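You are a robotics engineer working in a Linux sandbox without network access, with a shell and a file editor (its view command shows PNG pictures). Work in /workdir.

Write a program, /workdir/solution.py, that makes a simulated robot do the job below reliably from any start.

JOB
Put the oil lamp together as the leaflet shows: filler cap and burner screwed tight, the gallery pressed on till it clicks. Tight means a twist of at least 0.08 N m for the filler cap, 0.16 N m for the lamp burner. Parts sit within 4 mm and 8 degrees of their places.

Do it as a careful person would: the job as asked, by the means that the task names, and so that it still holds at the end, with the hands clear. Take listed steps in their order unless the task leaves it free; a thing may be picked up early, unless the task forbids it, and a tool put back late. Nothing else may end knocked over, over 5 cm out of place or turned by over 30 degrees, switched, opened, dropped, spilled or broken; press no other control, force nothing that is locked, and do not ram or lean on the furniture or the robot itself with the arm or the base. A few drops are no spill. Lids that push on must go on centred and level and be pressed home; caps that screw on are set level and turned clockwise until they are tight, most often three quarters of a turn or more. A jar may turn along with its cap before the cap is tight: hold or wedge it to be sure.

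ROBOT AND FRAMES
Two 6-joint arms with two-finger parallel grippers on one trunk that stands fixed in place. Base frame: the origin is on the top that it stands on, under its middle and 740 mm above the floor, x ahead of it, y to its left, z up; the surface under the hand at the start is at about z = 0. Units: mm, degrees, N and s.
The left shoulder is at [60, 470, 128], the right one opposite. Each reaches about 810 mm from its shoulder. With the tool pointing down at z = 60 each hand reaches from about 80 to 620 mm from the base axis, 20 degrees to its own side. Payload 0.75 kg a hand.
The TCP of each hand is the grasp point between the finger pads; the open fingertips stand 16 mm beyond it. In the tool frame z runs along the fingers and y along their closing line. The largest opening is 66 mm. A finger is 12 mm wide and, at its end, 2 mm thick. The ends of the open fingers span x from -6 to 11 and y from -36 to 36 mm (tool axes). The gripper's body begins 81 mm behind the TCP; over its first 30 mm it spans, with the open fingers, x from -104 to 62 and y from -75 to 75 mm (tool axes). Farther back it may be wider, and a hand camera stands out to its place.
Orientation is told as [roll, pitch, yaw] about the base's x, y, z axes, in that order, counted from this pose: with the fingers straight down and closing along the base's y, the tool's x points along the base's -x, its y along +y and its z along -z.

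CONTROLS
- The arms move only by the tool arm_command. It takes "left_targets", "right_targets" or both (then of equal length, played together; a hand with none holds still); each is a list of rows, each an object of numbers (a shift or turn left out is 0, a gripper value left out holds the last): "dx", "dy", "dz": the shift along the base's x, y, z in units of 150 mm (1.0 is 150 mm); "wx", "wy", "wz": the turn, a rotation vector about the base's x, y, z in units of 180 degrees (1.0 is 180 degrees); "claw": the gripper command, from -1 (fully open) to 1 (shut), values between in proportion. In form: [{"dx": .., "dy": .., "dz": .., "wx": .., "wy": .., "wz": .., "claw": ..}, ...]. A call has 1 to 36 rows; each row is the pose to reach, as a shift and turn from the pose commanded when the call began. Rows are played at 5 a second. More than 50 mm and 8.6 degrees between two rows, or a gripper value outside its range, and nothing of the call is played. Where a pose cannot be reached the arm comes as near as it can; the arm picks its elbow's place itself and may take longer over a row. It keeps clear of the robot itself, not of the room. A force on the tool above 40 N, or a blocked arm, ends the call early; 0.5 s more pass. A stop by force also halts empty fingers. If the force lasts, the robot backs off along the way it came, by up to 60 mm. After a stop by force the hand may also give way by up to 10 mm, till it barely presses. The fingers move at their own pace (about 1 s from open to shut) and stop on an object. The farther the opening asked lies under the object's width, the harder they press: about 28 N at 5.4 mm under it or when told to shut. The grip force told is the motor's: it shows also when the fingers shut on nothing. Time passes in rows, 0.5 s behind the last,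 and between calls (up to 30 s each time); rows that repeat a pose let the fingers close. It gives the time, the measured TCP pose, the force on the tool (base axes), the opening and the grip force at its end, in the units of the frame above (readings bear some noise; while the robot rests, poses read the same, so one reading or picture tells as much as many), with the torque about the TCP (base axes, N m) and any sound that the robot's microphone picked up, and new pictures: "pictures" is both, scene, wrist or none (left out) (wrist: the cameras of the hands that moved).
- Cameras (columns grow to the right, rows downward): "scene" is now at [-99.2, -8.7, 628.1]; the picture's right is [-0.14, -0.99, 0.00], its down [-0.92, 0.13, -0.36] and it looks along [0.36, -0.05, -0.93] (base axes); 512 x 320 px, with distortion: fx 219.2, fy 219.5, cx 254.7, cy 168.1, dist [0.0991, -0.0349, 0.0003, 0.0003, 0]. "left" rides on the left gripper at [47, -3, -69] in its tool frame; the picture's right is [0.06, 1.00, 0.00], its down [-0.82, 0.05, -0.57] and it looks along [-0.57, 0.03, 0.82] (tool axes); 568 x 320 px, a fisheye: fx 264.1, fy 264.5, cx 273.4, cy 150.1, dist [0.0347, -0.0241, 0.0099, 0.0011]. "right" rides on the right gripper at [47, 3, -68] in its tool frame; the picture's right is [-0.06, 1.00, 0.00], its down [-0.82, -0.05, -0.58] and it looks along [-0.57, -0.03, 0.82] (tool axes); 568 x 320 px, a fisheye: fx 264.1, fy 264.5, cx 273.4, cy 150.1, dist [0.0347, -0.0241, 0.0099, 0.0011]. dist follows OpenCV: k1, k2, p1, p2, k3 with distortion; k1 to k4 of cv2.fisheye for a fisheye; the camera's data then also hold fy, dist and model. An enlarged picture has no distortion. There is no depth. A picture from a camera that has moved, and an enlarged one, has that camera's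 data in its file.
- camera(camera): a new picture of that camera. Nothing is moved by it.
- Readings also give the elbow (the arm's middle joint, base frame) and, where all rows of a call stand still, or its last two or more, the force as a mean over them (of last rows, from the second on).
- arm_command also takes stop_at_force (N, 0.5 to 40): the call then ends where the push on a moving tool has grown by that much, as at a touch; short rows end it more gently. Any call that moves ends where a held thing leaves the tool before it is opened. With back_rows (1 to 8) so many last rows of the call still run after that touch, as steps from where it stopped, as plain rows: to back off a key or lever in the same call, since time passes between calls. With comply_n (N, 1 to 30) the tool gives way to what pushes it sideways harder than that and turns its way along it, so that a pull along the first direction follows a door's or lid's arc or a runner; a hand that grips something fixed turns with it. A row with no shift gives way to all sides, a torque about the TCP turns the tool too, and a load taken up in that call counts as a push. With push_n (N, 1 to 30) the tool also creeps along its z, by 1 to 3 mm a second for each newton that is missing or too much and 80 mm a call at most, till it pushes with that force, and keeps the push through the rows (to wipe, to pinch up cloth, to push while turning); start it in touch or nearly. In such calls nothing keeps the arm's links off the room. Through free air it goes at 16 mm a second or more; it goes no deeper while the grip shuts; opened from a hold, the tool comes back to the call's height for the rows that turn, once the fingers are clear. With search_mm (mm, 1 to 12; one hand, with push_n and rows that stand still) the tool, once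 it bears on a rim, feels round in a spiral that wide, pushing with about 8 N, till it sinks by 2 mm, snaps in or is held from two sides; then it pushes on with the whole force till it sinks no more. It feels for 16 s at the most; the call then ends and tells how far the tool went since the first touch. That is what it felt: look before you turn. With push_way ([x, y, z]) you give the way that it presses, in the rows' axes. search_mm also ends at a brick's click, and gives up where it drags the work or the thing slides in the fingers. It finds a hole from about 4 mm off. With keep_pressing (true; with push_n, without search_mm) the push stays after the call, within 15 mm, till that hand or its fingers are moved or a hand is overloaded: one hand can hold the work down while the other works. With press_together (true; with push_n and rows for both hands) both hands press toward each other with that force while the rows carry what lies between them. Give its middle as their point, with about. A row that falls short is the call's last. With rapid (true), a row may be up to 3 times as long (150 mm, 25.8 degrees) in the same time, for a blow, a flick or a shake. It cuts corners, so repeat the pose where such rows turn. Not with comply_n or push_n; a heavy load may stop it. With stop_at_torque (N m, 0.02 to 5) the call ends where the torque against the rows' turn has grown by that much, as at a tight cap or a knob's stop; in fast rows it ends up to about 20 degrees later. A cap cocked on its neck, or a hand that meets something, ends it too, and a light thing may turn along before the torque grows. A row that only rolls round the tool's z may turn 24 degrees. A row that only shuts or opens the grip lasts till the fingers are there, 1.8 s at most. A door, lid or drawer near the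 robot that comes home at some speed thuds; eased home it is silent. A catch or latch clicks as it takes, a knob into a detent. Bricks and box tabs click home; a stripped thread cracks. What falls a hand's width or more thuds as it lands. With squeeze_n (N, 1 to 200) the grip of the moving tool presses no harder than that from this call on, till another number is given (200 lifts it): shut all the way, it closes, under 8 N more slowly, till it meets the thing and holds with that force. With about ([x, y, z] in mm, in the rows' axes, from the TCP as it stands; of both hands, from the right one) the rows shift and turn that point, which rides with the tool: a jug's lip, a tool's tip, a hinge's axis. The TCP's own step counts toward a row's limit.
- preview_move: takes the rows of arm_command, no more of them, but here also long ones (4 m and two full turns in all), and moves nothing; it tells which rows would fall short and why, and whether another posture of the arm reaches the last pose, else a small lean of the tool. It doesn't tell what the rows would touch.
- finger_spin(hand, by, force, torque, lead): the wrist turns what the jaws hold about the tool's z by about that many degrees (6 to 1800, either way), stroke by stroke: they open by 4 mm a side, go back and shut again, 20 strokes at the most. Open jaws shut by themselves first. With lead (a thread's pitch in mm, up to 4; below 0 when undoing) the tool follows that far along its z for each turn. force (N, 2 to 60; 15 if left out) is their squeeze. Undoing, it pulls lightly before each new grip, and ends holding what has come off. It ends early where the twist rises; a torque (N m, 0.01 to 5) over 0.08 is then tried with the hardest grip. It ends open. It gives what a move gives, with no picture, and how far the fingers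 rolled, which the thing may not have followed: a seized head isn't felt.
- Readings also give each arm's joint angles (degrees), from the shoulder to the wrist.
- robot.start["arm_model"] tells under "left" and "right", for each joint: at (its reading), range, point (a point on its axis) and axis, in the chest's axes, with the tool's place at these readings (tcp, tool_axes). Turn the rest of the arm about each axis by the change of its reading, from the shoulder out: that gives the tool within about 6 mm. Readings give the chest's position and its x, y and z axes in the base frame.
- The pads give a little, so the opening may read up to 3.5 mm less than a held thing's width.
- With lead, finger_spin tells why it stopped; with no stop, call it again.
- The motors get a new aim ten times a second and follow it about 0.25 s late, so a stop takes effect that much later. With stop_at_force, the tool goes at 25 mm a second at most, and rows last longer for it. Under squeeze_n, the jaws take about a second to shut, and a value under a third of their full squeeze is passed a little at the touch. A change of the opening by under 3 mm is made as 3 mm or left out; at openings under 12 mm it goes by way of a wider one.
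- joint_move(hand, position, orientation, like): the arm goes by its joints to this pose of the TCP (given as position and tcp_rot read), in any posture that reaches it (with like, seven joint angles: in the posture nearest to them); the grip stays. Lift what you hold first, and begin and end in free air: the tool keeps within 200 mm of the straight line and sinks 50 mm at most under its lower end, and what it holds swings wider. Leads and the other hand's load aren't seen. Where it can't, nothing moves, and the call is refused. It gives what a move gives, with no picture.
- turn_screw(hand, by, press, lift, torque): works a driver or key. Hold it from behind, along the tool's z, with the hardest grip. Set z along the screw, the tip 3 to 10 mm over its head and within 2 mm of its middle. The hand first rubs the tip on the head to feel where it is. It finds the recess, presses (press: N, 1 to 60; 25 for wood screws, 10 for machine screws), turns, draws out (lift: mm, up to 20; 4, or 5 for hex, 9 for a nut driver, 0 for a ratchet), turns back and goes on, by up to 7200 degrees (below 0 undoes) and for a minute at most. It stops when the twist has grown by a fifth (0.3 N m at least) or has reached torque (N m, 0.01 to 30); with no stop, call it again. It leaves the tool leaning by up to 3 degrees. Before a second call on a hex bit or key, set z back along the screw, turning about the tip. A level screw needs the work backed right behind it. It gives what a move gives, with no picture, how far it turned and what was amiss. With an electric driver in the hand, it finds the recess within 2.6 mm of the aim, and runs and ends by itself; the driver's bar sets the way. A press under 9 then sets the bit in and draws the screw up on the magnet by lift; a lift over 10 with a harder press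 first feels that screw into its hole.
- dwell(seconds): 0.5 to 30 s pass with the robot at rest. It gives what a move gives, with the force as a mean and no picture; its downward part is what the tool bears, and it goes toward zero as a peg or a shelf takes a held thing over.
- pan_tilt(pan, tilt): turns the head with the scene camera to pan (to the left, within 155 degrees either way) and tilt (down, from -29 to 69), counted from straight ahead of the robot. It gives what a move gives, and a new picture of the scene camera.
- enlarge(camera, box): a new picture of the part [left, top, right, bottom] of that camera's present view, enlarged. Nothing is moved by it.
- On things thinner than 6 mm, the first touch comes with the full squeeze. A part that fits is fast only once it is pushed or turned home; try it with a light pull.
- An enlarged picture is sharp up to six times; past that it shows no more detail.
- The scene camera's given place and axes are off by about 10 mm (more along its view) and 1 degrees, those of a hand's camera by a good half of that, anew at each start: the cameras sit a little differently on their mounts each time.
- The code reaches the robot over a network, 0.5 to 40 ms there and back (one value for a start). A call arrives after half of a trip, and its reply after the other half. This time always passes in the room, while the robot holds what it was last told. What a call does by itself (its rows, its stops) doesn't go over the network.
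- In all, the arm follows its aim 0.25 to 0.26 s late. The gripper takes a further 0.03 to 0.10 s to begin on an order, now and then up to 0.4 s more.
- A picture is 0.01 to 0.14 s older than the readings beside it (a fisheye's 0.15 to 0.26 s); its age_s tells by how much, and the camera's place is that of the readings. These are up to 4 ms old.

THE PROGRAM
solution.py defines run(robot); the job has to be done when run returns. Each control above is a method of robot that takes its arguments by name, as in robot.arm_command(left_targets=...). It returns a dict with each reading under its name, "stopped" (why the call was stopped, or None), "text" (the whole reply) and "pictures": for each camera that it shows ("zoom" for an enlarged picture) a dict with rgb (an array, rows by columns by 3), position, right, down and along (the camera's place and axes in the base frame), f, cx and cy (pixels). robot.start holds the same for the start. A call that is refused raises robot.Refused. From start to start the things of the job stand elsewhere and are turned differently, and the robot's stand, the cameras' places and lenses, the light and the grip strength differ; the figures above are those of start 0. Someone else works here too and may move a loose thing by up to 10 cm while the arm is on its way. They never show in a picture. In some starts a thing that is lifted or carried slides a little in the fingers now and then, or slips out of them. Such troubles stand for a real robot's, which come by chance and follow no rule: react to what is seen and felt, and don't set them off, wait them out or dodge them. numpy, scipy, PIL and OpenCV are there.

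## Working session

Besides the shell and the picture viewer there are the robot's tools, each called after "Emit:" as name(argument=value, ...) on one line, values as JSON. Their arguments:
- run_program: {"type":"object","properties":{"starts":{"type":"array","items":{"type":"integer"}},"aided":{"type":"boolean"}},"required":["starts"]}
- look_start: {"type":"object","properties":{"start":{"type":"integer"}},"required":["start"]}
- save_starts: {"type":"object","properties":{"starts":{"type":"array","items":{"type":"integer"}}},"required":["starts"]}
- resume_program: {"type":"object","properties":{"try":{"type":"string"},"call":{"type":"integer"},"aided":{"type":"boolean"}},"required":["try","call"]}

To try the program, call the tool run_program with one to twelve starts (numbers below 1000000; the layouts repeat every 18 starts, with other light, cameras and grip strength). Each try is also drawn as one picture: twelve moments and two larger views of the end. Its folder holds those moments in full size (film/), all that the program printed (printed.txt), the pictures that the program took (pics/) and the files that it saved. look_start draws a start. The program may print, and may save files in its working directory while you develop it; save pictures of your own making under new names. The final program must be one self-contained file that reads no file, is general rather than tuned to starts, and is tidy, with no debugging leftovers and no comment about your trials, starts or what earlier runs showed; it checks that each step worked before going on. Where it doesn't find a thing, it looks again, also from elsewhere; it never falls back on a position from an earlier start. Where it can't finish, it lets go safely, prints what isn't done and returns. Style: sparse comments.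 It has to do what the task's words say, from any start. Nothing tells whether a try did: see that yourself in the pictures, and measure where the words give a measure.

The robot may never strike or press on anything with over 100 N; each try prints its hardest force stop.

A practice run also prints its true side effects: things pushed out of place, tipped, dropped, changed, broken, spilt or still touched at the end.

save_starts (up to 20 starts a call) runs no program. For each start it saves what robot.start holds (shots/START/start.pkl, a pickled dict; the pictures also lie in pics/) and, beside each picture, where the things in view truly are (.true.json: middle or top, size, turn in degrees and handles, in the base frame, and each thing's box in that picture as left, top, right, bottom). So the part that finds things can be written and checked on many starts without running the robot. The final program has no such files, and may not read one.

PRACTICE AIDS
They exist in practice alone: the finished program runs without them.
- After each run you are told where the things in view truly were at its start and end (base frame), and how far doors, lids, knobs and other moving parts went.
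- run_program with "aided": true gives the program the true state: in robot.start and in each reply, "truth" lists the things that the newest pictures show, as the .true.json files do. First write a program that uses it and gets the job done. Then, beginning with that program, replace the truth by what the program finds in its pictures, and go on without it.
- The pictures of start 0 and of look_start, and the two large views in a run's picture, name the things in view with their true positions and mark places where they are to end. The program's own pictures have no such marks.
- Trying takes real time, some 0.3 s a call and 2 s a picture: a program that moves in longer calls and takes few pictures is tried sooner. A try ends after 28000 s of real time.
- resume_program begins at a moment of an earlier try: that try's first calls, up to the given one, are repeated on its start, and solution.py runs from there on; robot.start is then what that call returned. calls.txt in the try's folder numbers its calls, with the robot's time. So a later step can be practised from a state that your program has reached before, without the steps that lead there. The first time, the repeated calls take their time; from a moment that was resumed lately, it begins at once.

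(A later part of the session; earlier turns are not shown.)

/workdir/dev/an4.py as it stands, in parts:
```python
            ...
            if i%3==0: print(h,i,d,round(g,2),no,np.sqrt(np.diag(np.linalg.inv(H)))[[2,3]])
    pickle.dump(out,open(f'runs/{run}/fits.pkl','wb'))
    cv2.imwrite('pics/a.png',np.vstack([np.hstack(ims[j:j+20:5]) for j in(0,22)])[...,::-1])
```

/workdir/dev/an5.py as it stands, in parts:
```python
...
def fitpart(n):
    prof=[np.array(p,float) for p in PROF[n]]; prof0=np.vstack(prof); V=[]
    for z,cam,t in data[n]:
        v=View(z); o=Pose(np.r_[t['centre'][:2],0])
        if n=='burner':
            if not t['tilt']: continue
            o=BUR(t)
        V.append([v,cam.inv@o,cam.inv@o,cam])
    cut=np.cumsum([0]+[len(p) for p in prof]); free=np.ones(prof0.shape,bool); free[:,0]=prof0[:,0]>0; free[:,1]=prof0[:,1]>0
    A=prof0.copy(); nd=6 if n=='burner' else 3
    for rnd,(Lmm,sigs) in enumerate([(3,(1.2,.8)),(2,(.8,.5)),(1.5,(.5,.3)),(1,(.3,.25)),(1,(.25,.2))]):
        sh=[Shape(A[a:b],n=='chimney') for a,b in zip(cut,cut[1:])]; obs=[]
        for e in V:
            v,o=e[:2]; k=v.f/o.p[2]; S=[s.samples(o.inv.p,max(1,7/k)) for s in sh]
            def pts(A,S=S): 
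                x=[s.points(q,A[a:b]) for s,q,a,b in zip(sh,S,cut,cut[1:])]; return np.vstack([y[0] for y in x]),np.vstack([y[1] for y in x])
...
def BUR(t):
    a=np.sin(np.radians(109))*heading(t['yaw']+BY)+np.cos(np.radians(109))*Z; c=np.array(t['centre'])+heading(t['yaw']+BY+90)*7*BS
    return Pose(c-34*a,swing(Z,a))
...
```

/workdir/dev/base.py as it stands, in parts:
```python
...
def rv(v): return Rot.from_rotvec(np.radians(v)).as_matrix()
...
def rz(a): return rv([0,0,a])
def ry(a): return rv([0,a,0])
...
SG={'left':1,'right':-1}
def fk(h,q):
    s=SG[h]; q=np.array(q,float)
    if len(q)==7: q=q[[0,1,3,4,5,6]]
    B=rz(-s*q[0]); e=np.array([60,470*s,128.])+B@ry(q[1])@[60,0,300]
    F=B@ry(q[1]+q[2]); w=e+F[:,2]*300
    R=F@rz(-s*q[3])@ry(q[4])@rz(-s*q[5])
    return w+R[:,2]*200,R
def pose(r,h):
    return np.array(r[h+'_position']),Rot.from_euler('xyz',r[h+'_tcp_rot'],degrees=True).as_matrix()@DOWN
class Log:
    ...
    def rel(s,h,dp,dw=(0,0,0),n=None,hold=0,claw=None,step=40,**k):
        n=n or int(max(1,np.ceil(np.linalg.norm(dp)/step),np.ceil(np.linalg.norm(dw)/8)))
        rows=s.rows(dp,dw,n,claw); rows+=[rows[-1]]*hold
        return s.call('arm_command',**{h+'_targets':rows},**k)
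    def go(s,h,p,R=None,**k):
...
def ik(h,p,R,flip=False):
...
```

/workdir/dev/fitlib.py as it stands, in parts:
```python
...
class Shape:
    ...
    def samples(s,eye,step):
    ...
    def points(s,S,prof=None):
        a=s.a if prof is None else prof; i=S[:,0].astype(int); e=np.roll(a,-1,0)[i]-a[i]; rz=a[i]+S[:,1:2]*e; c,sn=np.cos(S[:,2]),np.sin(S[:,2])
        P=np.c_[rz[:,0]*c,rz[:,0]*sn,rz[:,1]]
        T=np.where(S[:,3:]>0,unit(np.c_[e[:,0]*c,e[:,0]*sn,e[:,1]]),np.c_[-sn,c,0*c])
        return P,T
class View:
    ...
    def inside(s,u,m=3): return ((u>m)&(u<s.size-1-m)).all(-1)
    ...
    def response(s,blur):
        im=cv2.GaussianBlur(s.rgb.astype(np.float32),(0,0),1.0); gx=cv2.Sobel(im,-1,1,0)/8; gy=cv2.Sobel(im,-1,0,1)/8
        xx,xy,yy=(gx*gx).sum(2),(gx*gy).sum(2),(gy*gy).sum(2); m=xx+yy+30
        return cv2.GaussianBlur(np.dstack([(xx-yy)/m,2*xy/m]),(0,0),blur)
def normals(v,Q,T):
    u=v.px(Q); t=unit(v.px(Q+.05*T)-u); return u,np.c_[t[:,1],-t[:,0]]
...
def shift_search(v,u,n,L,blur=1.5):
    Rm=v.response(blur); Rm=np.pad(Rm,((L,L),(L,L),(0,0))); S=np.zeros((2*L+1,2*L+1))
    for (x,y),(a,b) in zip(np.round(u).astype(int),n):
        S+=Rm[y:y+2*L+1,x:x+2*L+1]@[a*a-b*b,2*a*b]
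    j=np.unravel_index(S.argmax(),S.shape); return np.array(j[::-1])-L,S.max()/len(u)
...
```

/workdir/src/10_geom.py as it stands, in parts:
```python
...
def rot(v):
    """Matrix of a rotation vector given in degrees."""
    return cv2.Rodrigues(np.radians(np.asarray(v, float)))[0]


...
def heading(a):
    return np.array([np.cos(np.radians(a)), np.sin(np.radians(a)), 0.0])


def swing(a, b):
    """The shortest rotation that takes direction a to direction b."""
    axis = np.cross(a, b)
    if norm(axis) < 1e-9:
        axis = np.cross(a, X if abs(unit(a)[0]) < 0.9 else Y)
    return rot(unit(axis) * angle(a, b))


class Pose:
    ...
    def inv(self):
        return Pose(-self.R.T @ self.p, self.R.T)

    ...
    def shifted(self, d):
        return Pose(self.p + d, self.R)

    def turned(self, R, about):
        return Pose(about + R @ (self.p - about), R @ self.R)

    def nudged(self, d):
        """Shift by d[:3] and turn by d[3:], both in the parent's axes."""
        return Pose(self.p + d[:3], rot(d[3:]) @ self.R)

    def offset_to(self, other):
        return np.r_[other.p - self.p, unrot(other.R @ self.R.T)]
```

View /workdir/pics/a.png

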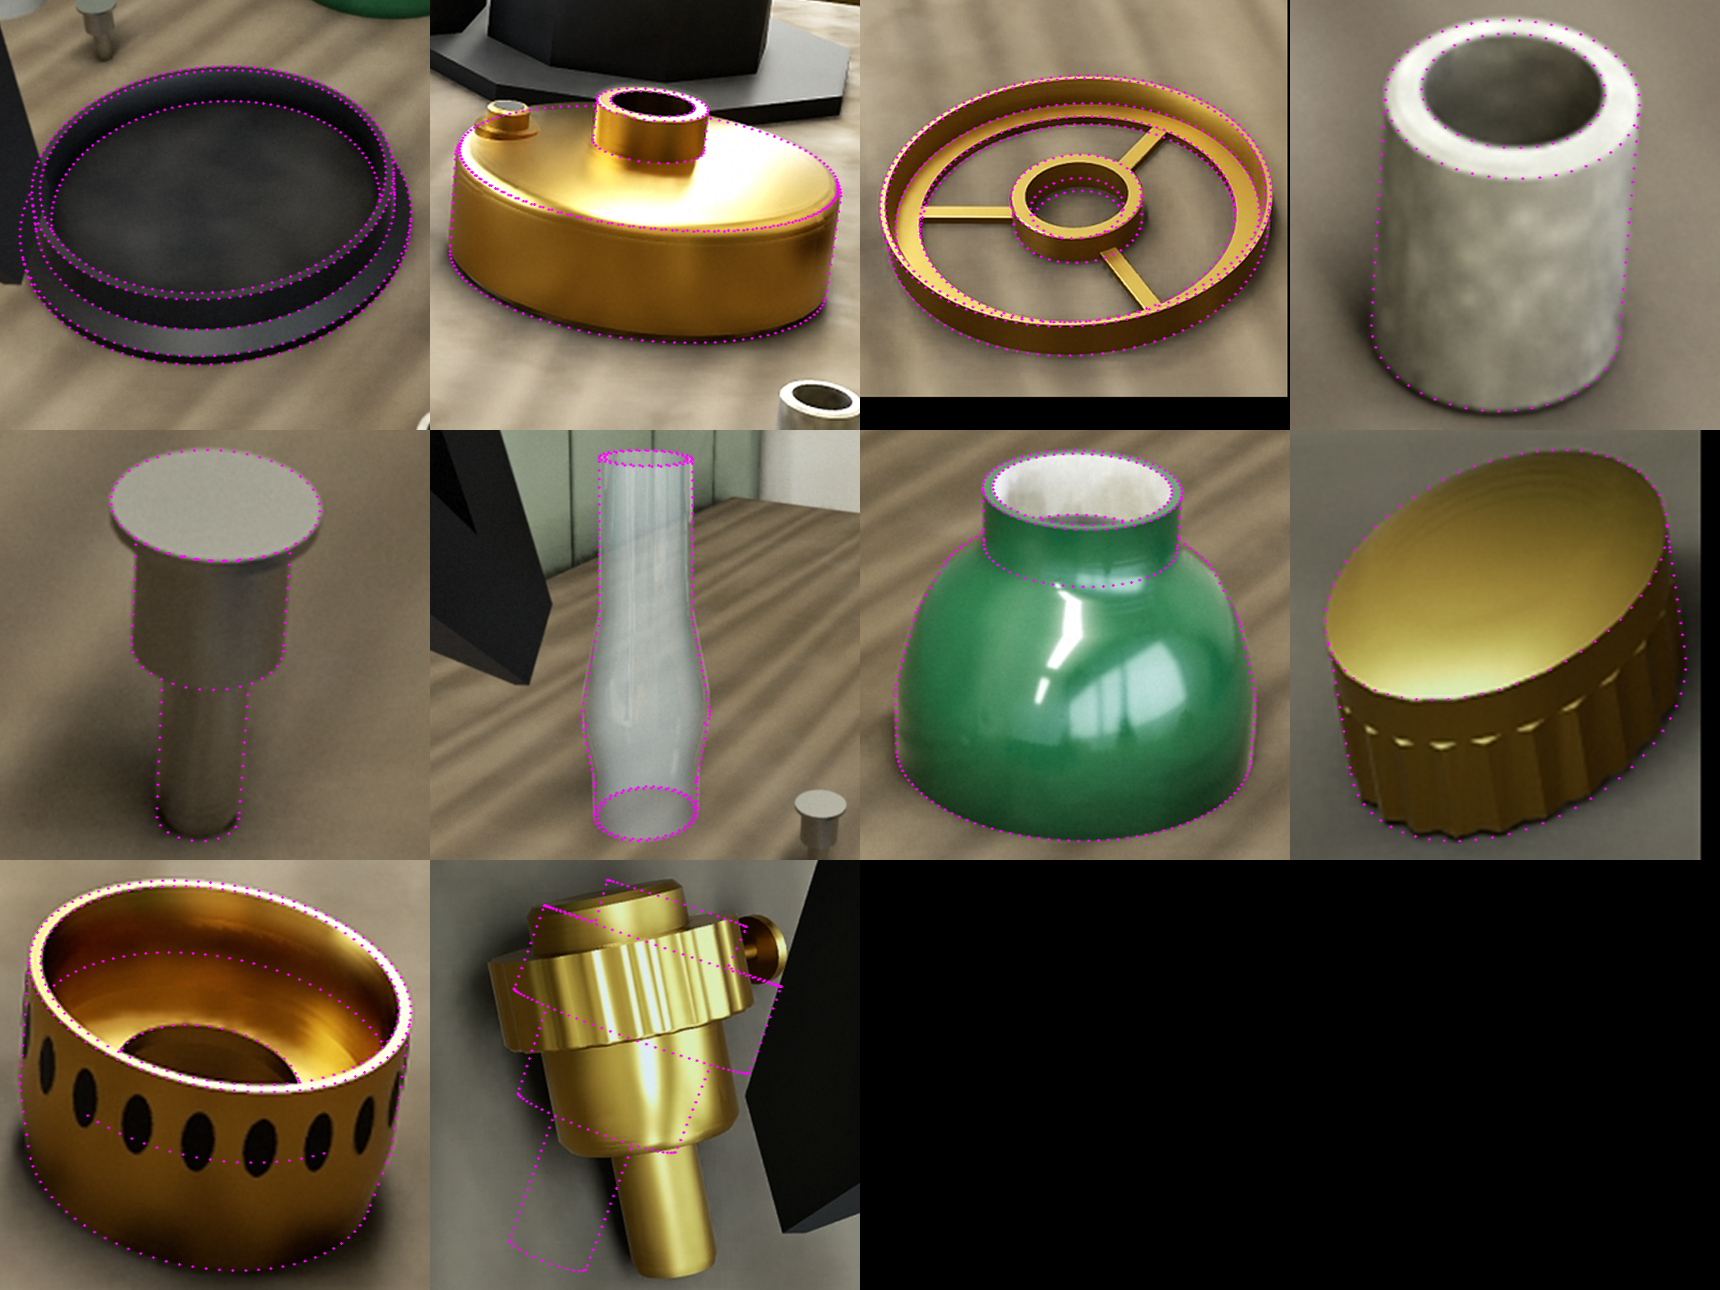

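```bash
cd /workdir; cat > dev/prof.py <<'E'
PROF=dict(
stand=[[(0,0),(80,0),(80,5),(72,11),(72,26),(68.7,26),(67,10),(0,10)]],
font=[[(0,0),(64,0),(66,2),(66,34),(65,36.8),(62,38.5),(19,45),(19,60),(14.3,60),(13.6,44),(0,44)]],
ring=[[(52,0),(63,0),(63,12),(61.3,12),(60,3.2),(52,3.2)],[(15.3,0),(21,0),(21,10),(15.3,10)]],
wick=[[(8,0),(11,0),(11,24.7),(10,26),(8,26)]],
spreader=[[(0,0),(3,0),(4,1),(4,18),(7,18),(7,31),(9.5,31),(9.5,32.5),(0,32.5)]],
chimney=[[(19.5,0),(21,0),(21,16),(23,30),(25,45),(24.3,55),(22,66),(18,86),(17,105),(17,150),(15.5,150),(16,86),(23.5,45),(19.5,16)]],
shade=[[(55.7,0),(58.5,0),(58.5,10),(57.7,21),(55.5,32),(52,43),(47.5,52),(42,60),(36,66),(30,70),(30,88),(27,88),(27,68),(50,42)]],
cap=[[(0,0),(12.4,0),(12.4,13),(6,14.5),(0,15)]],
gallery=[[(16,0),(23.5,0),(24.8,5),(25.5,11),(25.8,28),(24,28),(23,17),(21,13.5),(12.4,13.2),(12.4,10),(16,10)]],
burner=[[(0,0),(12,0),(13,1),(13,8),(21.7,8),(21.7,24),(15,24),(15,41),(13.5,42.5),(7.5,42.5),(7.5,67),(6.5,68),(4.5,68),(4.5,50),(0,50)]])
E
python3 - <<'E'
s=open('dev/an5.py').read()
s=s.replace("            o=BUR(t)\n","""            best=[]; s0=Shape(prof[0])
            for hd in range(0,360,6):
                a=np.sin(np.radians(109))*heading(hd)+np.cos(np.radians(109))*Z; oo=Pose(np.r_[t['centre'][:2],14.5]-34*a,swing(Z,a)); oc=cam.inv@oo
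                if not hd: Rm=v.response(2.5); v.response=lambda b,Rm=Rm:Rm
                k=v.f/oc.p[2]; P,Tn=s0.points(s0.samples(oc.inv.p,4)); u,nn=normals(v,oc@P,Tn@oc.R.T); m=v.inside(u)
                d,sc=shift_search(v,u[m],nn[m],int(10*k)); best.append((sc,hd,cam@oc.shifted(np.r_[d/k,0])))
            sc,hd,o=max(best,key=lambda a:a[0]); print(hd,round(sc,2),end='; ')
""")
open('dev/an5.py','w').write(s)
E
time python3 dev/an5.py stand font ring wick spreader chimney shade cap gallery >/tmp/o.txt; cat /tmp/o.txt; python3 dev/an5.py burner font
```

```text
stand [[(0.0, 0.0), (79.9, 0.0), (79.8, 4.8), (72.8, 10.9), (71.9, 25.7), (68.7, 25.8), (66.9, 9.6), (0.0, 10.0)]]
font [[(0.0, 0.0), (60.8, 0.0), (65.9, 2.2), (66.0, 35.0), (64.9, 37.6), (64.8, 38.2), (19.0, 44.5), (19.0, 59.3), (14.3, 59.6), (14.7, 44.7), (0.0, 44.0)]]
ring [[(52.2, 0.0), (62.7, 0.0), (63.0, 12.6), (61.3, 12.6), (59.7, 3.5), (51.8, 3.6)], [(15.2, 0.0), (21.1, 0.0), (21.2, 10.3), (16.6, 10.6)]]
wick [[(7.8, 0.0), (11.2, 0.0), (11.2, 24.4), (10.6, 25.5), (8.1, 25.2)]]
spreader [[(0.0, 0.0), (3.7, 0.0), (3.8, 0.8), (4.0, 18.0), (6.9, 18.0), (7.0, 31.1), (9.3, 32.5), (9.4, 32.6), (0.0, 32.5)]]
chimney [[(19.8, 0.0), (21.1, 0.0), (21.0, 17.1), (22.8, 29.6), (25.2, 43.4), (24.5, 53.8), (21.7, 66.0), (18.2, 88.6), (17.7, 104.2), (17.1, 149.9), (15.2, 150.0), (17.3, 86.0), (24.6, 45.3), (20.4, 16.0)]]
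shade [[(55.7, 0.0), (58.4, 0.0), (58.4, 11.9), (57.7, 23.2), (56.6, 29.9), (51.4, 43.5), (47.2, 52.1), (42.1, 60.1), (35.3, 65.0), (29.7, 69.3), (30.0, 88.3), (27.0, 88.3), (27.0, 68.2), (50.0, 42.0)]]
cap [[(0.0, 0.0), (12.4, 0.0), (12.5, 13.1), (6.0, 14.5), (0.0, 15.0)]]
gallery [[(16.9, 0.0), (23.5, 0.0), (24.5, 5.0), (25.3, 8.9), (25.6, 28.2), (24.0, 28.2), (22.5, 17.1), (22.1, 13.3), (12.4, 13.2), (12.7, 10.1), (16.0, 10.0)]]
102 0.23; 102 0.23; 102 0.31; 102 0.27; 102 0.2; 102 0.28; 102 0.25; 102 0.25; 198 0.34; 204 0.19; 198 0.28; 204 0.28; 294 0.23; 204 0.33; 204 0.25; 198 0.19; 120 0.16; burner [[(0.0, 0.0), (12.5, 0.0), (13.9, 1.5), (13.8, 8.1), (21.8, 8.0), (21.6, 23.6), (16.0, 24.0), (15.9, 42.4), (14.6, 44.0), (7.6, 42.9), (7.0, 67.9), (6.9, 67.9), (5.3, 67.9), (4.5, 50.0), (0.0, 50.0)]]
[(array([ 247. , -205.3,   27.3]), array([-0.2 ,  0.92, -0.33])), (array([ 247.4, -204.5,   28.5]), array([-0.21,  0.92, -0.33])), (array([ 156.8, -228.7,   26.7]), array([-0.89, -0.32, -0.33])), (array([ 129.1, -215.4,   28.6]), array([ 0.38, -0.88, -0.3 ])), (array([ 152.2, -262.3,   21.1]), array([-0.48,  0.82, -0.32]))]
font [[(0.0, 0.0), (60.8, 0.0), (65.9, 2.2), (66.0, 35.0), (64.9, 37.6), (64.8, 38.2), (19.0, 44.5), (19.0, 59.3), (14.3, 59.6), (14.7, 44.7), (0.0, 44.0)]]
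real	0m20.928s
user	0m22.135s
sys	0m1.799s
```

View /workdir/pics/a.png

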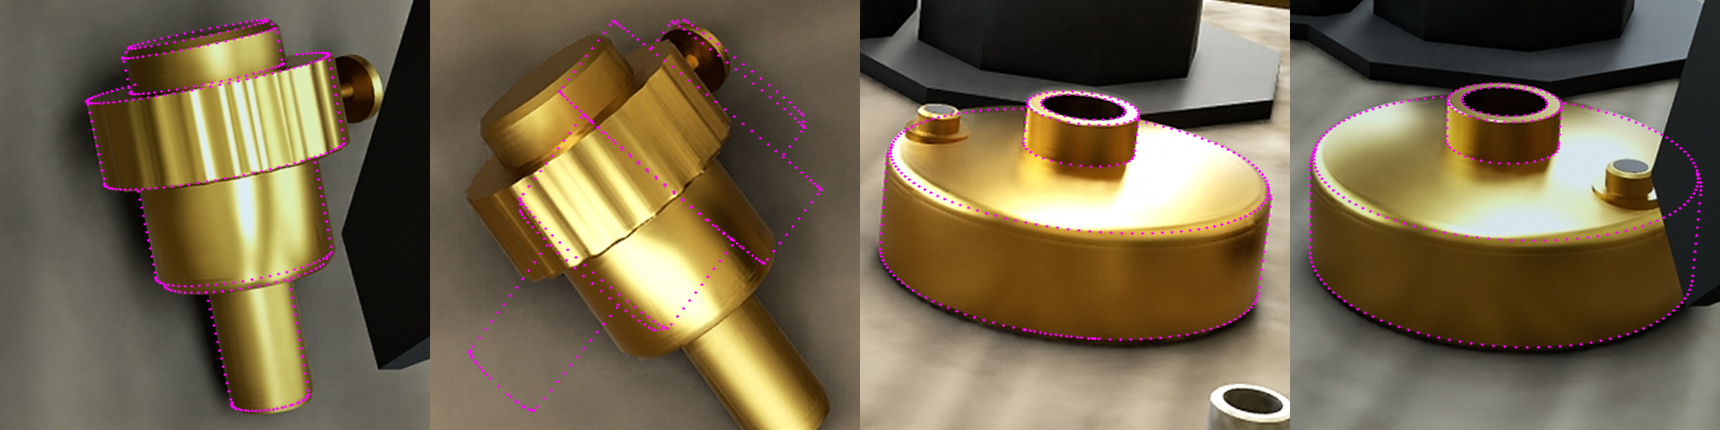

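```bash
cd /workdir; cat > dev/prof.py <<'E'
PROF=dict(
stand=[[(0,0),(80,0),(80,5),(72.8,11),(72,26),(68.7,26),(67,10),(0,10)]],
font=[[(0,0),(62,0),(66,2.2),(66,35),(64.8,38),(19,45),(19,60),(14.3,60),(14.3,44),(0,44)]],
ring=[[(52,0),(63,0),(63,12.3),(61.3,12.3),(59.7,3.3),(52,3.3)],[(16.5,0),(21.1,0),(21.1,10),(16.5,10)]],
wick=[[(8,0),(11.1,0),(11.1,24.5),(10.5,25.7),(8,25.7)]],
spreader=[[(0,0),(3,0),(4,1),(4,18),(7,18),(7,31),(9.5,31),(9.5,32.5),(0,32.5)]],
chimney=[[(19.5,0),(21,0),(21,17),(22.8,30),(25,43),(24.5,54),(21.7,66),(18.2,88),(17.6,105),(17,150),(15.2,150),(16.5,86),(23.5,45),(19.5,16)]],
shade=[[(55.7,0),(58.4,0),(58.4,12),(57.7,23),(56.2,31),(51.4,43.5),(47.2,52),(42,60),(35.3,65.5),(30,69.5),(30,88),(27,88),(27,68),(50,42)]],
cap=[[(0,0),(12.4,0),(12.4,13),(6,14.5),(0,15)]],
gallery=[[(16,0),(23.5,0),(24.6,5),(25.4,10),(25.7,28),(24,28),(22.5,17),(22,13.2),(12.4,13.2),(12.4,10),(16,10)]],
burner=[[(0,0),(12.5,0),(13.8,1.5),(13.8,8),(21.8,8),(21.8,24),(16,24),(16,42),(14.6,43.5),(7.6,43.5),(7.6,67),(6.7,68),(5,68),(4.5,50),(0,50)]])
E
(python3 dev/an4.py 007_start10 >/dev/null & python3 dev/an4.py 007_start0 > /dev/null; wait)
cat > dev/an6.py <<'E'
from fitlib import *
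import base
from scipy.optimize import least_squares
def grav(h,q):
    s=base.SG[h]; B=base.rz(-s*q[0]); S=np.array([60,470*s,128.]); e=S+B@base.ry(q[1])@[60,0,300]; F=B@base.ry(q[1]+q[2]); w=e+F[:,2]*300
    G=F@base.rz(-s*q[3]); R=G@base.ry(q[4])@base.rz(-s*q[5])
    M=[(.8,S+(e-S)*.65,1),(.3,e+F[:,2]*110,2),(.4,e+F[:,2]*250,3),(.7,w+R[:,2]*95-R[:,0]*12,5)]
    ax=[(S,-s*Z),(S,B[:,1]),(e,B[:,1]),(w,-s*F[:,2]),(w,G[:,1]),(w,-s*R[:,2])]
    return np.array([sum(np.cross(c-o,-9.81e-3*m*Z)@a for m,c,k in M if k>=j) for j,(o,a) in enumerate(ax)])
for run in sys.argv[1:]:
  F=pickle.load(open(f'runs/{run}/fits.pkl','rb'))
  for h in('left','right'):
    D=[]; prev=None
    for hh,i,r,p0,R0,p,R,H,g,no in F:
        if hh!=h: continue
        tp=Pose(*base.pose(r,h)); q=base.ik(h,tp.p,tp.R); dq=np.sign(q-prev) if prev is not None else 0*q; prev=q
        if no<4 or g<.6: continue
        C=np.linalg.inv(H)*9+np.diag([.3]*3+[.03]*3)**2
        D.append((q,tp.inv@Pose(p0,R0),Pose(p,R),np.linalg.cholesky(np.linalg.inv(C)).T,grav(h,q),dq))
    def res(x,use,raw=False):
        out=[]; x=x*use
        for q,m,c,W,t,dq in D:
            qq=q+x[:6]+x[12:18]*t+x[18:24]*np.tanh(t/.05)+x[24:30]*dq
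            S=np.array([60,470*base.SG[h],0]); p=Pose(*base.fk(h,qq)).turned(rot(x[33:36]),S).shifted(x[30:33])
            d=(p@m.nudged(x[6:12])).offset_to(c); out.append(d if raw else W@d)
        return np.array(out) if raw else np.r_[np.concatenate(out),x/np.r_[[3]*6,[5]*3,[1]*3,[1]*6,[1]*6,[1]*6,[3]*3,[1]*3]]
    print(run,h,len(D))
    for name,grp in(('off',[0,1]),('+comp',[0,1,2]),('+sign',[0,1,2,3]),('+dir',[0,1,2,3,4]),('+base',[0,1,2,3,4,5])):
        use=np.repeat([i in grp for i in range(6)],6); s=least_squares(res,np.zeros(36),args=(use,),loss='soft_l1')
        print('  ',name,round(s.cost,1),np.sqrt((res(s.x,use,True)**2).mean(0)))
        if name in('+dir',): print(s.x.reshape(6,6)[:5])
E
python3 dev/an6.py 007_start0 007_start10
```

```text
007_start0 left 16
   off 46.7 [2.73 1.46 0.93 0.13 0.38 0.14]
   +comp 41.2 [2.51 1.48 0.93 0.14 0.39 0.13]
   +sign 40.6 [2.53 1.44 0.91 0.14 0.4  0.14]
   +dir 32.7 [2.45 1.41 0.95 0.13 0.4  0.13]
[[ -0.03   0.83  -0.53  -1.19   1.27   2.95]
 [  0.55  -1.98 -11.05   0.05  -0.26  -0.18]
 [ -0.    -0.07   0.05  -0.51  -0.17   0.01]
 [  0.     0.09  -0.06  -0.07   0.02   0.14]
 [ -0.02  -0.02  -0.08  -0.1   -0.04  -0.02]]
   +base 15.3 [0.89 0.77 0.77 0.14 0.18 0.09]
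007_start0 right 22
   off 163.9 [3.49 1.96 1.66 0.22 0.4  0.16]
   +comp 143.2 [2.97 2.07 1.08 0.32 0.35 0.13]
   +sign 137.4 [2.95 2.05 1.06 0.33 0.37 0.15]
   +dir 131.4 [3.15 1.85 1.17 0.3  0.36 0.16]
[[ 1.25 -0.96 -0.27 -0.85 -2.18 -1.07]
 [ 2.4  -0.67 -5.19 -0.1  -0.24  0.02]
 [-0.    0.1   0.26  0.71  0.62  0.01]
 [-0.   -0.1  -0.03  0.14 -0.02  0.14]
 [ 0.05 -0.08 -0.05  0.06 -0.06  0.09]]
   +base 14.1 [1.17 0.69 0.54 0.12 0.21 0.09]
007_start10 left 21
   off 31.7 [1.32 1.13 0.79 0.15 0.23 0.08]
   +comp 27.6 [1.25 1.08 0.75 0.15 0.22 0.08]
   +sign 25.6 [1.2  1.08 0.76 0.15 0.21 0.08]
   +dir 23.6 [1.18 1.01 0.79 0.15 0.19 0.08]
[[-0.04  0.71 -0.71 -0.77  0.91 -0.03]
 [ 4.17  2.01 -2.83  0.51  0.04 -0.11]
 [ 0.   -0.01  0.06 -0.65  0.62 -0.01]
 [-0.    0.08 -0.08  0.06 -0.05 -0.28]
 [-0.01  0.02  0.02 -0.02  0.04 -0.01]]
   +base 10.3 [1.06 0.76 0.56 0.12 0.18 0.06]
007_start10 right 22
   off 181.4 [1.6  3.58 3.1  0.31 0.28 0.19]
   +comp 149.6 [1.66 3.25 2.57 0.31 0.29 0.17]
   +sign 142.0 [1.62 3.34 2.5  0.33 0.28 0.16]
   +dir 125.0 [1.49 3.14 2.3  0.34 0.3  0.18]
[[  0.46  -2.15   2.36   2.04  -3.35  -2.61]
 [ -2.9    4.57 -17.4   -0.04  -0.04  -0.27]
 [  0.     0.16  -0.22   0.63  -0.36   0.01]
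 [  0.    -0.23   0.21  -0.06   0.16   0.23]
 [  0.09  -0.08   0.01  -0.14   0.02  -0.04]]
   +base 33.0 [1.31 1.95 0.69 0.29 0.2  0.18]
```

```bash
cd /workdir; python3 - <<'E'
s=open('dev/an6.py').read()
s=s.replace("p=Pose(*base.fk(h,qq)).turned","p=FK(h,qq,x[36:42]).turned").replace("[3]*3,[1]*3]]","[8]*3,[1]*3,[2]*6]]").replace("np.zeros(36)","np.zeros(42)").replace("range(6)],6)","range(7)],6)")
s=s.replace("(('off',[0,1]),('+comp',[0,1,2]),('+sign',[0,1,2,3]),('+dir',[0,1,2,3,4]),('+base',[0,1,2,3,4,5]))","(('off+base',[0,1,5]),('+comp',[0,1,2,5]),('+sign',[0,1,2,3,5]),('+dir',[0,1,2,3,4,5]),('+len',[0,1,2,3,4,5,6]))")
s=s.replace("if name in('+dir',): print(s.x.reshape(6,6)[:5])","if name in('off+base',): print(s.x.reshape(7,6)[[0,1,5]])\n        if name=='+len': print(s.x.reshape(7,6)[[2,3,4,6]])")
s=s.replace("for run in sys","""def FK(h,q,l):
    s=base.SG[h]; B=base.rz(-s*q[0]); e=np.array([60,470*s,128.])+B@base.ry(q[1])@[60,l[3],300+l[0]]
    F=B@base.rx(l[4]*.3)@base.ry(q[1]+q[2]); w=e+F[:,2]*(300+l[1]); R=F@base.rz(-s*q[3])@base.ry(q[4])@base.rx(l[5]*.3)@base.rz(-s*q[5])
    return Pose(w+R[:,2]*(200+l[2]),R)
for run in sys""")
open('dev/an6.py','w').write(s)
E
python3 dev/an6.py 007_start0 007_start10
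```

```text
007_start0 left 16
   off+base 16.9 [0.94 0.79 0.78 0.14 0.19 0.11]
[[  0.24  -0.41   0.18  -0.93   1.41   3.24]
 [  0.13  -2.24 -10.03   0.05  -0.27  -0.17]
 [  5.65  -0.9    0.43   0.29   0.28  -0.03]]
   +comp 16.4 [0.86 0.83 0.79 0.15 0.18 0.11]
   +sign 16.1 [0.86 0.85 0.79 0.16 0.18 0.11]
   +dir 14.5 [0.9  0.78 0.78 0.15 0.18 0.09]
   +len 14.2 [0.9  0.78 0.75 0.15 0.18 0.09]
[[-0.    0.01 -0.02  0.06  0.09  0.01]
 [ 0.   -0.04  0.02 -0.03  0.02  0.11]
 [-0.03 -0.04 -0.04 -0.03 -0.02 -0.  ]
 [ 0.14 -0.48 -0.75 -0.33  0.34  0.16]]
007_start0 right 22
   off+base 15.9 [1.25 0.64 0.65 0.12 0.21 0.09]
[[ 0.37 -0.06 -0.35 -1.02 -2.13 -1.73]
 [ 2.16 -1.69 -6.08 -0.21 -0.21 -0.12]
 [-9.41 -0.2  -1.58 -0.03  0.2   0.04]]
   +comp 13.0 [1.18 0.71 0.53 0.12 0.21 0.09]
   +sign 12.8 [1.18 0.7  0.54 0.12 0.21 0.09]
   +dir 12.2 [1.16 0.68 0.54 0.12 0.21 0.09]
   +len 11.9 [1.16 0.69 0.51 0.12 0.21 0.09]
[[ 0.    0.02  0.32  0.04 -0.49 -0.  ]
 [ 0.   -0.02 -0.13 -0.02  0.02 -0.05]
 [-0.02  0.01 -0.01 -0.02 -0.   -0.01]
 [ 0.19 -0.11 -0.61  0.1  -0.13  0.11]]
007_start10 left 21
   off+base 11.0 [1.11 0.78 0.57 0.12 0.19 0.06]
[[ 0.12  0.58 -0.14 -0.58  0.88  0.17]
 [ 4.23  1.96 -3.54  0.54  0.04 -0.09]
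 [ 3.71 -0.9  -1.36 -0.09 -0.37 -0.01]]
   +comp 10.7 [1.08 0.75 0.57 0.12 0.19 0.06]
   +sign 10.1 [1.06 0.75 0.57 0.12 0.18 0.06]
   +dir 9.6 [1.06 0.75 0.57 0.12 0.18 0.05]
   +len 9.3 [1.07 0.75 0.55 0.12 0.18 0.05]
[[ 0.    0.02  0.   -0.13  0.2  -0.02]
 [ 0.    0.03  0.    0.02 -0.04 -0.34]
 [-0.01 -0.01 -0.01  0.01 -0.01 -0.01]
 [ 0.23  0.66 -0.45  0.05 -0.01 -0.13]]
007_start10 right 22
   off+base 31.7 [1.37 1.9  0.66 0.28 0.21 0.18]
[[ -0.2   -0.32  -0.21   1.69  -3.    -3.07]
 [ -3.42   4.72 -17.     0.06  -0.02  -0.4 ]
 [-12.13  -4.27  -1.21   0.04   0.41  -0.02]]
   +comp 30.9 [1.32 1.91 0.69 0.29 0.2  0.18]
   +sign 30.8 [1.32 1.91 0.7  0.29 0.2  0.18]
   +dir 29.9 [1.32 1.96 0.68 0.29 0.2  0.18]
   +len 27.8 [1.39 1.86 0.63 0.27 0.2  0.18]
[[-0.   -0.02 -0.04  0.15  0.01 -0.  ]
 [ 0.   -0.04 -0.01  0.01  0.01 -0.03]
 [-0.    0.02 -0.01  0.03  0.    0.02]
 [ 0.43  0.38 -0.82  0.51  0.05 -0.57]]
```

```bash
cd /workdir
cat > dev/an7.py <<'E'
from fitlib import *
import base
ims=[]
for run in['007_start0','007_start10']:
    L=pickle.load(open(f'runs/{run}/log.pkl','rb'))
    for h in('left','right'):
        idx=[i for i,(n,k,r) in enumerate(L) if n=='enlarge' and k['camera']==h and 'part' not in r]
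        a=np.mean([L[i][2]['pictures']['zoom']['rgb'] for i in idx],0); z=L[idx[0]][2]['pictures']['zoom']
        m=Pose(*base.pose(L[idx[0]-1][2],h)).inv@View(z).pose; print(h,m.p,m.R.T.round(3).tolist(),z['f'],z['cx'],z['cy'])
        ims.append((np.clip(a/150,0,1)**.6*255).astype(np.uint8))
        np.savez(f'dev/fing_{run[9:]}{h}.npz',a=a,p=m.p,R=m.R,k=[z['f'],z['cx'],z['cy']])
im=np.vstack([np.hstack([cv2.resize(i[260:568],None,fx=1.5,fy=1.5,interpolation=cv2.INTER_CUBIC) for i in ims[j:j+2]]) for j in(0,2)])
cv2.imwrite('pics/a.png',im[...,::-1])
E
python3 dev/an7.py
```

```text
left [ 46.66  -2.93 -68.9 ] [[0.06, 0.998, 0.002], [-0.817, 0.05, -0.575], [-0.574, 0.033, 0.818]] 264.5 260.2 344.5
right [ 46.28   2.98 -68.61] [[-0.061, 0.998, 0.001], [-0.817, -0.049, -0.574], [-0.573, -0.036, 0.819]] 264.5 260.2 344.5
left [ 47.38  -2.58 -69.2 ] [[0.059, 0.998, -0.002], [-0.816, 0.047, -0.576], [-0.575, 0.036, 0.818]] 264.5 260.2 344.5
right [ 50.39   2.98 -66.45] [[-0.061, 0.998, -0.001], [-0.816, -0.05, -0.577], [-0.575, -0.035, 0.817]] 264.5 260.2 344.5
```

View /workdir/pics/a.png

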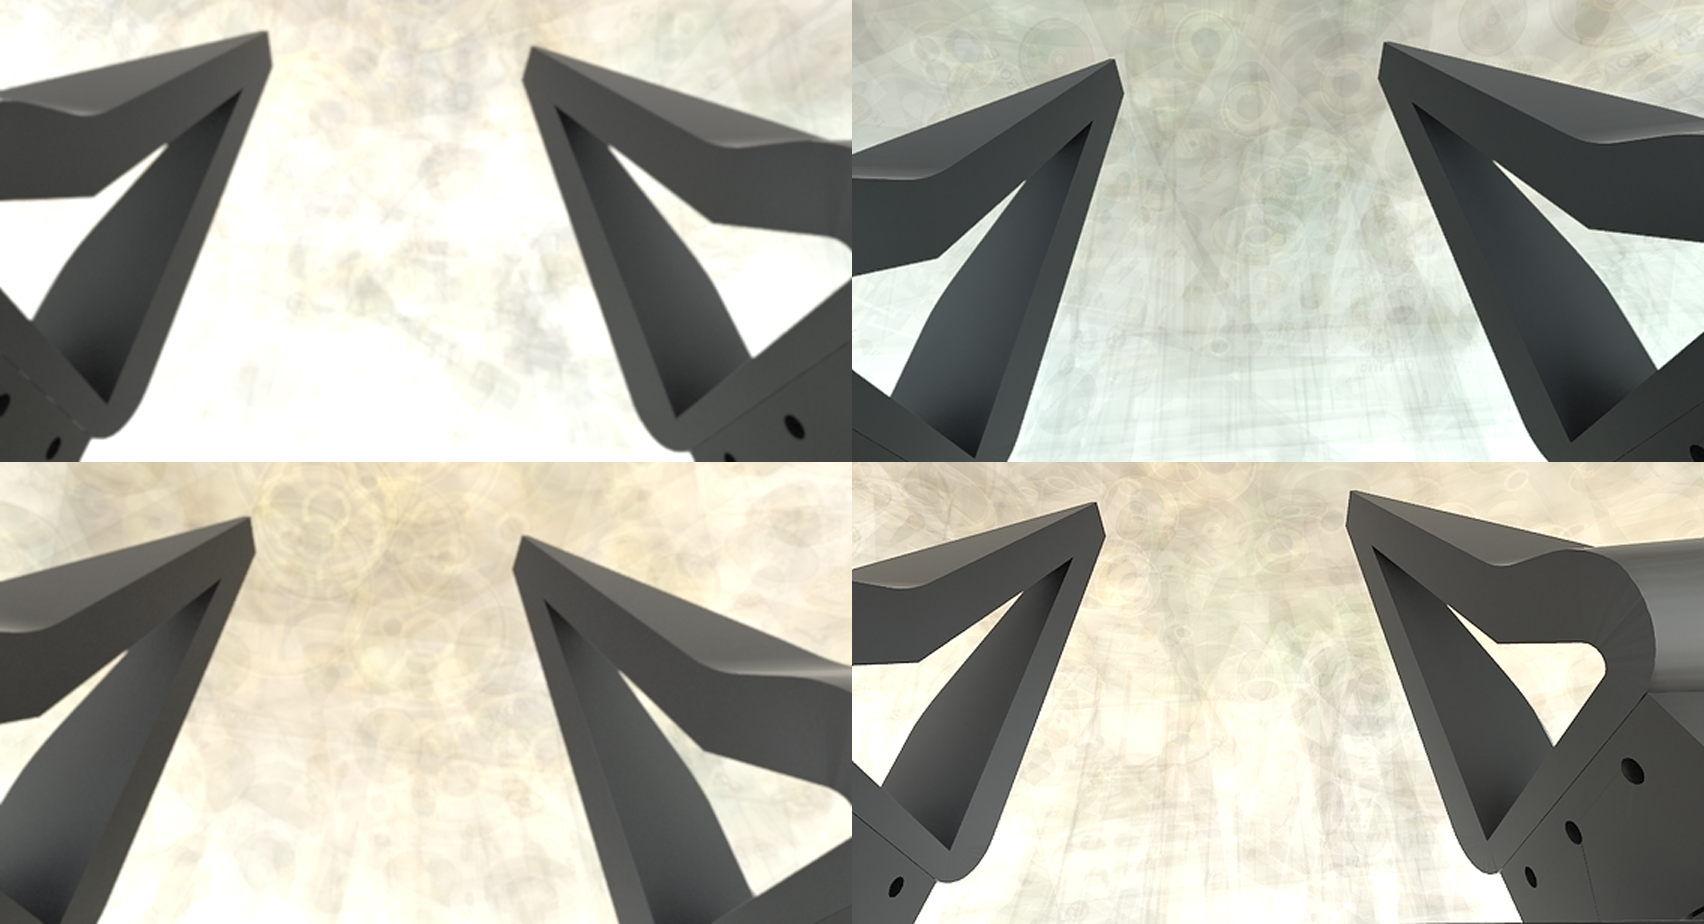

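```bash
cd /workdir; cat > dev/an8.py <<'E'
from fitlib import *
M={'0left':[0.13,-2.24,-10.03,.05,-.27,-.17],'0right':[2.16,-1.69,-6.08,-.21,-.21,-.12],'10left':[4.23,1.96,-3.54,.54,.04,-.09],'10right':[-3.42,4.72,-17,.06,-.02,-.4]}
C={'0left':[[(265,31),(271,68),(241,88),(109,403),(140,400),(95,196),(130,95)],[(531,46),(523,79),(555,104),(677,416),(640,412),(714,222),(850,144)]],
'0right':[[(262,59),(271,93),(241,121),(123,457),(168,440),(86,259),(10,175)],[(533,42),(527,78),(561,102),(720,441),(670,432),(738,228),(850,119)]],
'10left':[[(249,55),(255,90),(221,117)],[(522,74),(513,107),(544,137)]],
'10right':[[(244,40),(253,73),(221,94),(98,388),(123,398),(66,200),(10,119)],[(499,28),(495,64),(521,83),(636,379),(608,395),(646,181),(740,85)]]}
for k in M:
    d=np.load(f'dev/fing_{k}.npz'); s=1 if 'left' in k else -1; m=Pose([46.8,-2.9*s,-68.8],d['R']).nudged(np.array(M[k])); f,cx,cy=d['k']
    for side,pts in zip((-1,1),C[k]):
        u=(np.array(pts)+.5)/1.5-.5+[0,260]; r=np.c_[(u-[cx,cy])/f,np.ones(len(u))]@m.R.T
        P=m.p+r*((side*33-m.p[1])/r[:,1])[:,None]; print(k,side,P[:,[0,2]].round(1).tolist())
E
python3 dev/an8.py; python3 - <<'E'
import pickle,numpy as np,cv2
L=pickle.load(open('/workdir/runs/007_start0/log.pkl','rb'))
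idx=[i for i,(n,k,r) in enumerate(L) if n=='enlarge' and k['camera']=='left' and 'part' not in r]
a=L[idx[0]][2]['pictures']['zoom']['rgb'][340:500,150:340]
L=pickle.load(open('/workdir/runs/005_start0/log.pkl','rb'))
b=[p['rgb'] for n,k,r in L[1:] for p in r.get('pictures',{}).values()]
g=lambda i:(np.clip(i/170,0,1)**.6*255).astype(np.uint8)
cv2.imwrite('/workdir/pics/a.png',np.hstack([cv2.resize(g(a),(600,500),interpolation=cv2.INTER_CUBIC),cv2.resize(g(b[4][120:320,160:360]),(500,500),interpolation=cv2.INTER_CUBIC),cv2.resize(g(b[5][120:320,150:350]),(500,500),interpolation=cv2.INTER_CUBIC)])[...,::-1])
E
```

```text
0left -1 [[9.0, 11.5], [-1.4, 12.6], [5.1, -8.9], [-5.0, -60.9], [-11.7, -58.1], [16.4, -50.5], [22.3, -40.5]]
0left 1 [[7.5, 15.8], [-1.5, 14.8], [3.7, -5.9], [-7.2, -59.8], [-14.3, -57.0], [15.0, -48.7], [29.7, -53.4]]
0right -1 [[7.8, 15.6], [-1.9, 15.5], [3.5, -5.4], [-6.7, -59.3], [-15.4, -55.2], [15.3, -48.5], [27.7, -49.1]]
0right 1 [[9.2, 13.6], [-0.6, 13.8], [5.3, -7.2], [-4.3, -59.9], [-13.5, -56.2], [17.0, -49.3], [31.2, -51.6]]
10left -1 [[8.4, 15.3], [-1.4, 15.6], [4.4, -5.6]]
10left 1 [[8.2, 14.0], [-1.1, 13.8], [4.5, -6.6]]
10right -1 [[4.2, 12.2], [-5.3, 12.0], [0.1, -8.6], [-11.3, -63.5], [-17.2, -62.5], [11.1, -52.1], [22.5, -51.8]]
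10right 1 [[4.4, 10.9], [-5.7, 11.0], [1.0, -11.6], [-7.9, -65.3], [-17.1, -63.5], [13.1, -54.8], [27.4, -59.6]]
```

```bash
cd /workdir; cat > dev/an9.py <<'E'
from base import *
import sys
np.set_printoptions(precision=2,suppress=True,linewidth=200)
src=open('/workdir/dev/an6.py').read(); import base
exec(src[src.index('def grav'):src.index('def FK')]); Z=np.array([0,0,1.])
for run in sys.argv[1:]:
  L=pickle.load(open(f'runs/{run}/log.pkl','rb'))
  for h in('left','right'):
    p,R=pose(L[0][2],h); qp=ik(h,p,R); D=[]
    for i,(n,k,r) in enumerate(L):
        if h+'_targets' not in k: continue
        t=k[h+'_targets'][-1]; p=p+150*np.array([t['dx'],t['dy'],t['dz']]); R=rv(180*np.array([t['wx'],t['wy'],t['wz']]))@R
        if i+1<len(L) and L[i+1][0]=='enlarge':
            qc=ik(h,p,R); q=ik(h,*pose(r,h))
            if qc is not None: D.append((qc-q,q-qp,grav(h,q),q))
            qp=q
    E,M,G,Q=map(np.array,zip(*D)); print(run,h)
    for j in range(6):
        m=(np.abs(M[:,j])>4)&(np.abs(E[:,j])<4); s=np.sign(M[m,j]); A=np.c_[s*0+1,s]
        if j in(1,2): A=np.c_[A,G[m,j],s*np.abs(G[m,j])]
        x=np.linalg.lstsq(A,E[m,j],rcond=None)[0]; print('  ',j,m.sum(),x,'res',(E[m,j]-A@x).std().round(2),'G',G[m,j].min().round(1),G[m,j].max().round(1))
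E
python3 dev/an9.py 007_start0 007_start10
```

```text
007_start0 left
   0 21 [0.14 0.23] res 0.74 G 0.0 0.0
   1 20 [ 0.28  1.21 -0.17 -0.14] res 0.82 G 0.4 6.1
   2 19 [11.45 -6.96 -2.82  2.14] res 0.97 G 3.2 3.7
   3 19 [-0.12  0.4 ] res 1.19 G -0.4 0.3
   4 15 [-1.58  0.3 ] res 0.97 G -0.1 0.3
   5 21 [-0.08  0.4 ] res 1.22 G -0.0 0.0
007_start0 right
   0 20 [-0.18 -0.07] res 0.45 G 0.0 0.0
   1 20 [ 0.43  0.25 -0.22  0.16] res 0.55 G 1.0 7.4
   2 19 [ 2.1   0.9  -0.58 -0.12] res 0.5 G 3.1 3.7
   3 17 [0.14 0.02] res 0.75 G -0.4 0.5
   4 17 [-0.74  0.37] res 0.54 G -0.1 0.3
   5 21 [-0.11  0.06] res 0.53 G -0.0 0.0
007_start10 left
   0 19 [0.13 0.21] res 0.52 G 0.0 0.0
   1 19 [ 0.6   0.83 -0.29  0.  ] res 0.77 G 0.7 6.6
   2 18 [ 2.11  0.13 -0.2  -0.05] res 0.82 G 3.1 3.6
   3 17 [-0.16  0.52] res 0.88 G -0.3 0.2
   4 20 [-1.97 -0.12] res 1.03 G -0.1 0.3
   5 22 [-0.17 -0.25] res 0.83 G -0.0 0.0
007_start10 right
   0 20 [0.07 0.08] res 0.63 G 0.0 0.0
   1 21 [-0.06  0.21 -0.18  0.13] res 0.57 G -0.0 6.5
   2 21 [ 1.85 -0.33 -0.3   0.2 ] res 0.54 G 3.0 3.7
   3 19 [0.28 0.49] res 1.1 G -0.5 0.2
   4 21 [-1.49  0.3 ] res 0.71 G -0.3 0.3
   5 21 [-0.2  -0.35] res 1.02 G -0.0 0.0
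```

```bash
cd /workdir; cat > dev/an9.py <<'E'
from base import *
import sys
from scipy.optimize import least_squares
np.set_printoptions(precision=2,suppress=True,linewidth=200)
src=open('/workdir/dev/an6.py').read(); import base
exec(src[src.index('def grav'):src.index('def FK')]); Z=np.array([0,0,1.])
for run in sys.argv[1:]:
  L=pickle.load(open(f'runs/{run}/log.pkl','rb'))
  for h in('left','right'):
    p,R=pose(L[0][2],h); qp=ik(h,p,R); D=[]; A=np.eye(3); R0=R
    for i,(n,k,r) in enumerate(L):
        if h+'_targets' not in k: continue
        t=k[h+'_targets'][-1]; p=p+150*np.array([t['dx'],t['dy'],t['dz']]); A=rv(180*np.array([t['wx'],t['wy'],t['wz']]))@A
        if i+1<len(L) and L[i+1][0]=='enlarge':
            q=ik(h,*pose(r,h)); D.append((p,A,q,q-qp,grav(h,q))); qp=q
    M=np.array([d[3] for d in D]); G=np.array([d[4] for d in D]); m=np.abs(M)>4
    def res(x):
        E=np.array([ik(h,p+x[:3],A@rv(x[3:6])@R0)-q for p,A,q,_,_ in D])
        return ((E-np.sign(M)*(x[6:12]+np.abs(G)*[0,x[12],0,0,0,0])+G*[0,x[13],x[14],0,0,0])*m)
    s=least_squares(lambda x:res(x).ravel(),np.zeros(15),loss='soft_l1',f_scale=.2)
    print(run,h,s.x[:6],s.x[6:12],s.x[12:],res(s.x).std(0))
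    if h=='right': print(np.c_[res(s.x),M.round()][:8])
E
python3 dev/an9.py 007_start0 007_start10
```

```text
007_start0 left [-0.85  1.17 12.05 -1.15 -0.81 -0.01] [0.12 0.41 0.38 0.22 0.24 0.22] [0.12 0.22 0.1 ] [0.12 0.41 0.25 0.19 0.11 0.17]
007_start0 right [-1.68 -1.91  5.21  0.72 -0.64  0.01] [0.16 0.49 0.3  0.2  0.19 0.15] [0.08 0.24 0.05] [0.12 0.26 0.12 0.09 0.12 0.18]
[[  -0.15    0.97   -0.02   -0.03   -0.16    0.     31.    -35.     50.    -15.    -30.     -0.  ]
 [   0.17    0.13   -0.08   -0.1    -0.13    0.16  -18.     62.    -63.     34.     10.     58.  ]
 [  -0.24    0.11    0.07    0.     -0.26   -0.2   -59.    -60.     57.      1.      6.    -12.  ]
 [  -0.04   -0.2     0.13    0.12   -0.     -0.13   58.     37.    -34.    -20.     -1.     40.  ]
 [  -0.01   -0.2    -0.      0.09   -0.     -0.09  -18.    -23.     24.    -20.     -1.   -232.  ]
 [  -0.26   -0.15    0.06    0.15   -0.15   -0.25  -18.     -7.      7.     24.    -18.     82.  ]
 [  -0.     -0.04   -0.      0.2     0.09    0.06    2.     -7.     -0.     -7.      9.   -153.  ]
 [   0.     -0.05   -0.18   -0.1    -0.23    0.23   39.     33.    -25.      5.      9.    290.  ]]
007_start10 left [-0.5   0.54  9.41 -0.96 -0.8  -0.03] [0.14 0.45 0.32 0.17 0.25 0.2 ] [0.08 0.18 0.15] [0.1  0.14 0.21 0.16 0.09 0.14]
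007_start10 right [ 0.52  0.13  6.21  0.68 -0.75 -0.01] [0.08 0.34 0.47 0.14 0.32 0.16] [0.11 0.16 0.15] [0.23 0.35 0.26 0.14 0.27 0.22]
[[   0.      1.38   -0.1    -0.     -0.37    0.03   -2.    -30.     40.      0.    -10.    -47.  ]
 [   0.23    0.21   -0.35    0.      0.08    0.     10.     40.    -60.     -0.     20.      0.  ]
 [   0.8    -0.71    0.51   -0.12    0.37    0.61   30.    -54.     72.    -16.    -30.     60.  ]
 [   0.02    0.04   -0.11   -0.16    0.      0.45  -22.     31.    -24.     44.    -24.     79.  ]
 [  -0.15   -0.16    0.15    0.19   -0.13   -0.05   10.     22.    -26.    -29.     33.   -292.  ]
 [  -0.29   -0.08    0.14    0.19   -0.18   -0.23  -56.    -41.     35.     14.     -7.    115.  ]
 [  -0.16   -0.03   -0.      0.11   -0.15   -0.11   48.     12.      2.      5.    -36.    197.  ]
 [  -0.     -0.01    0.09    0.2     0.01   -0.4    -2.     14.    -33.    -19.     54.   -217.  ]]
```

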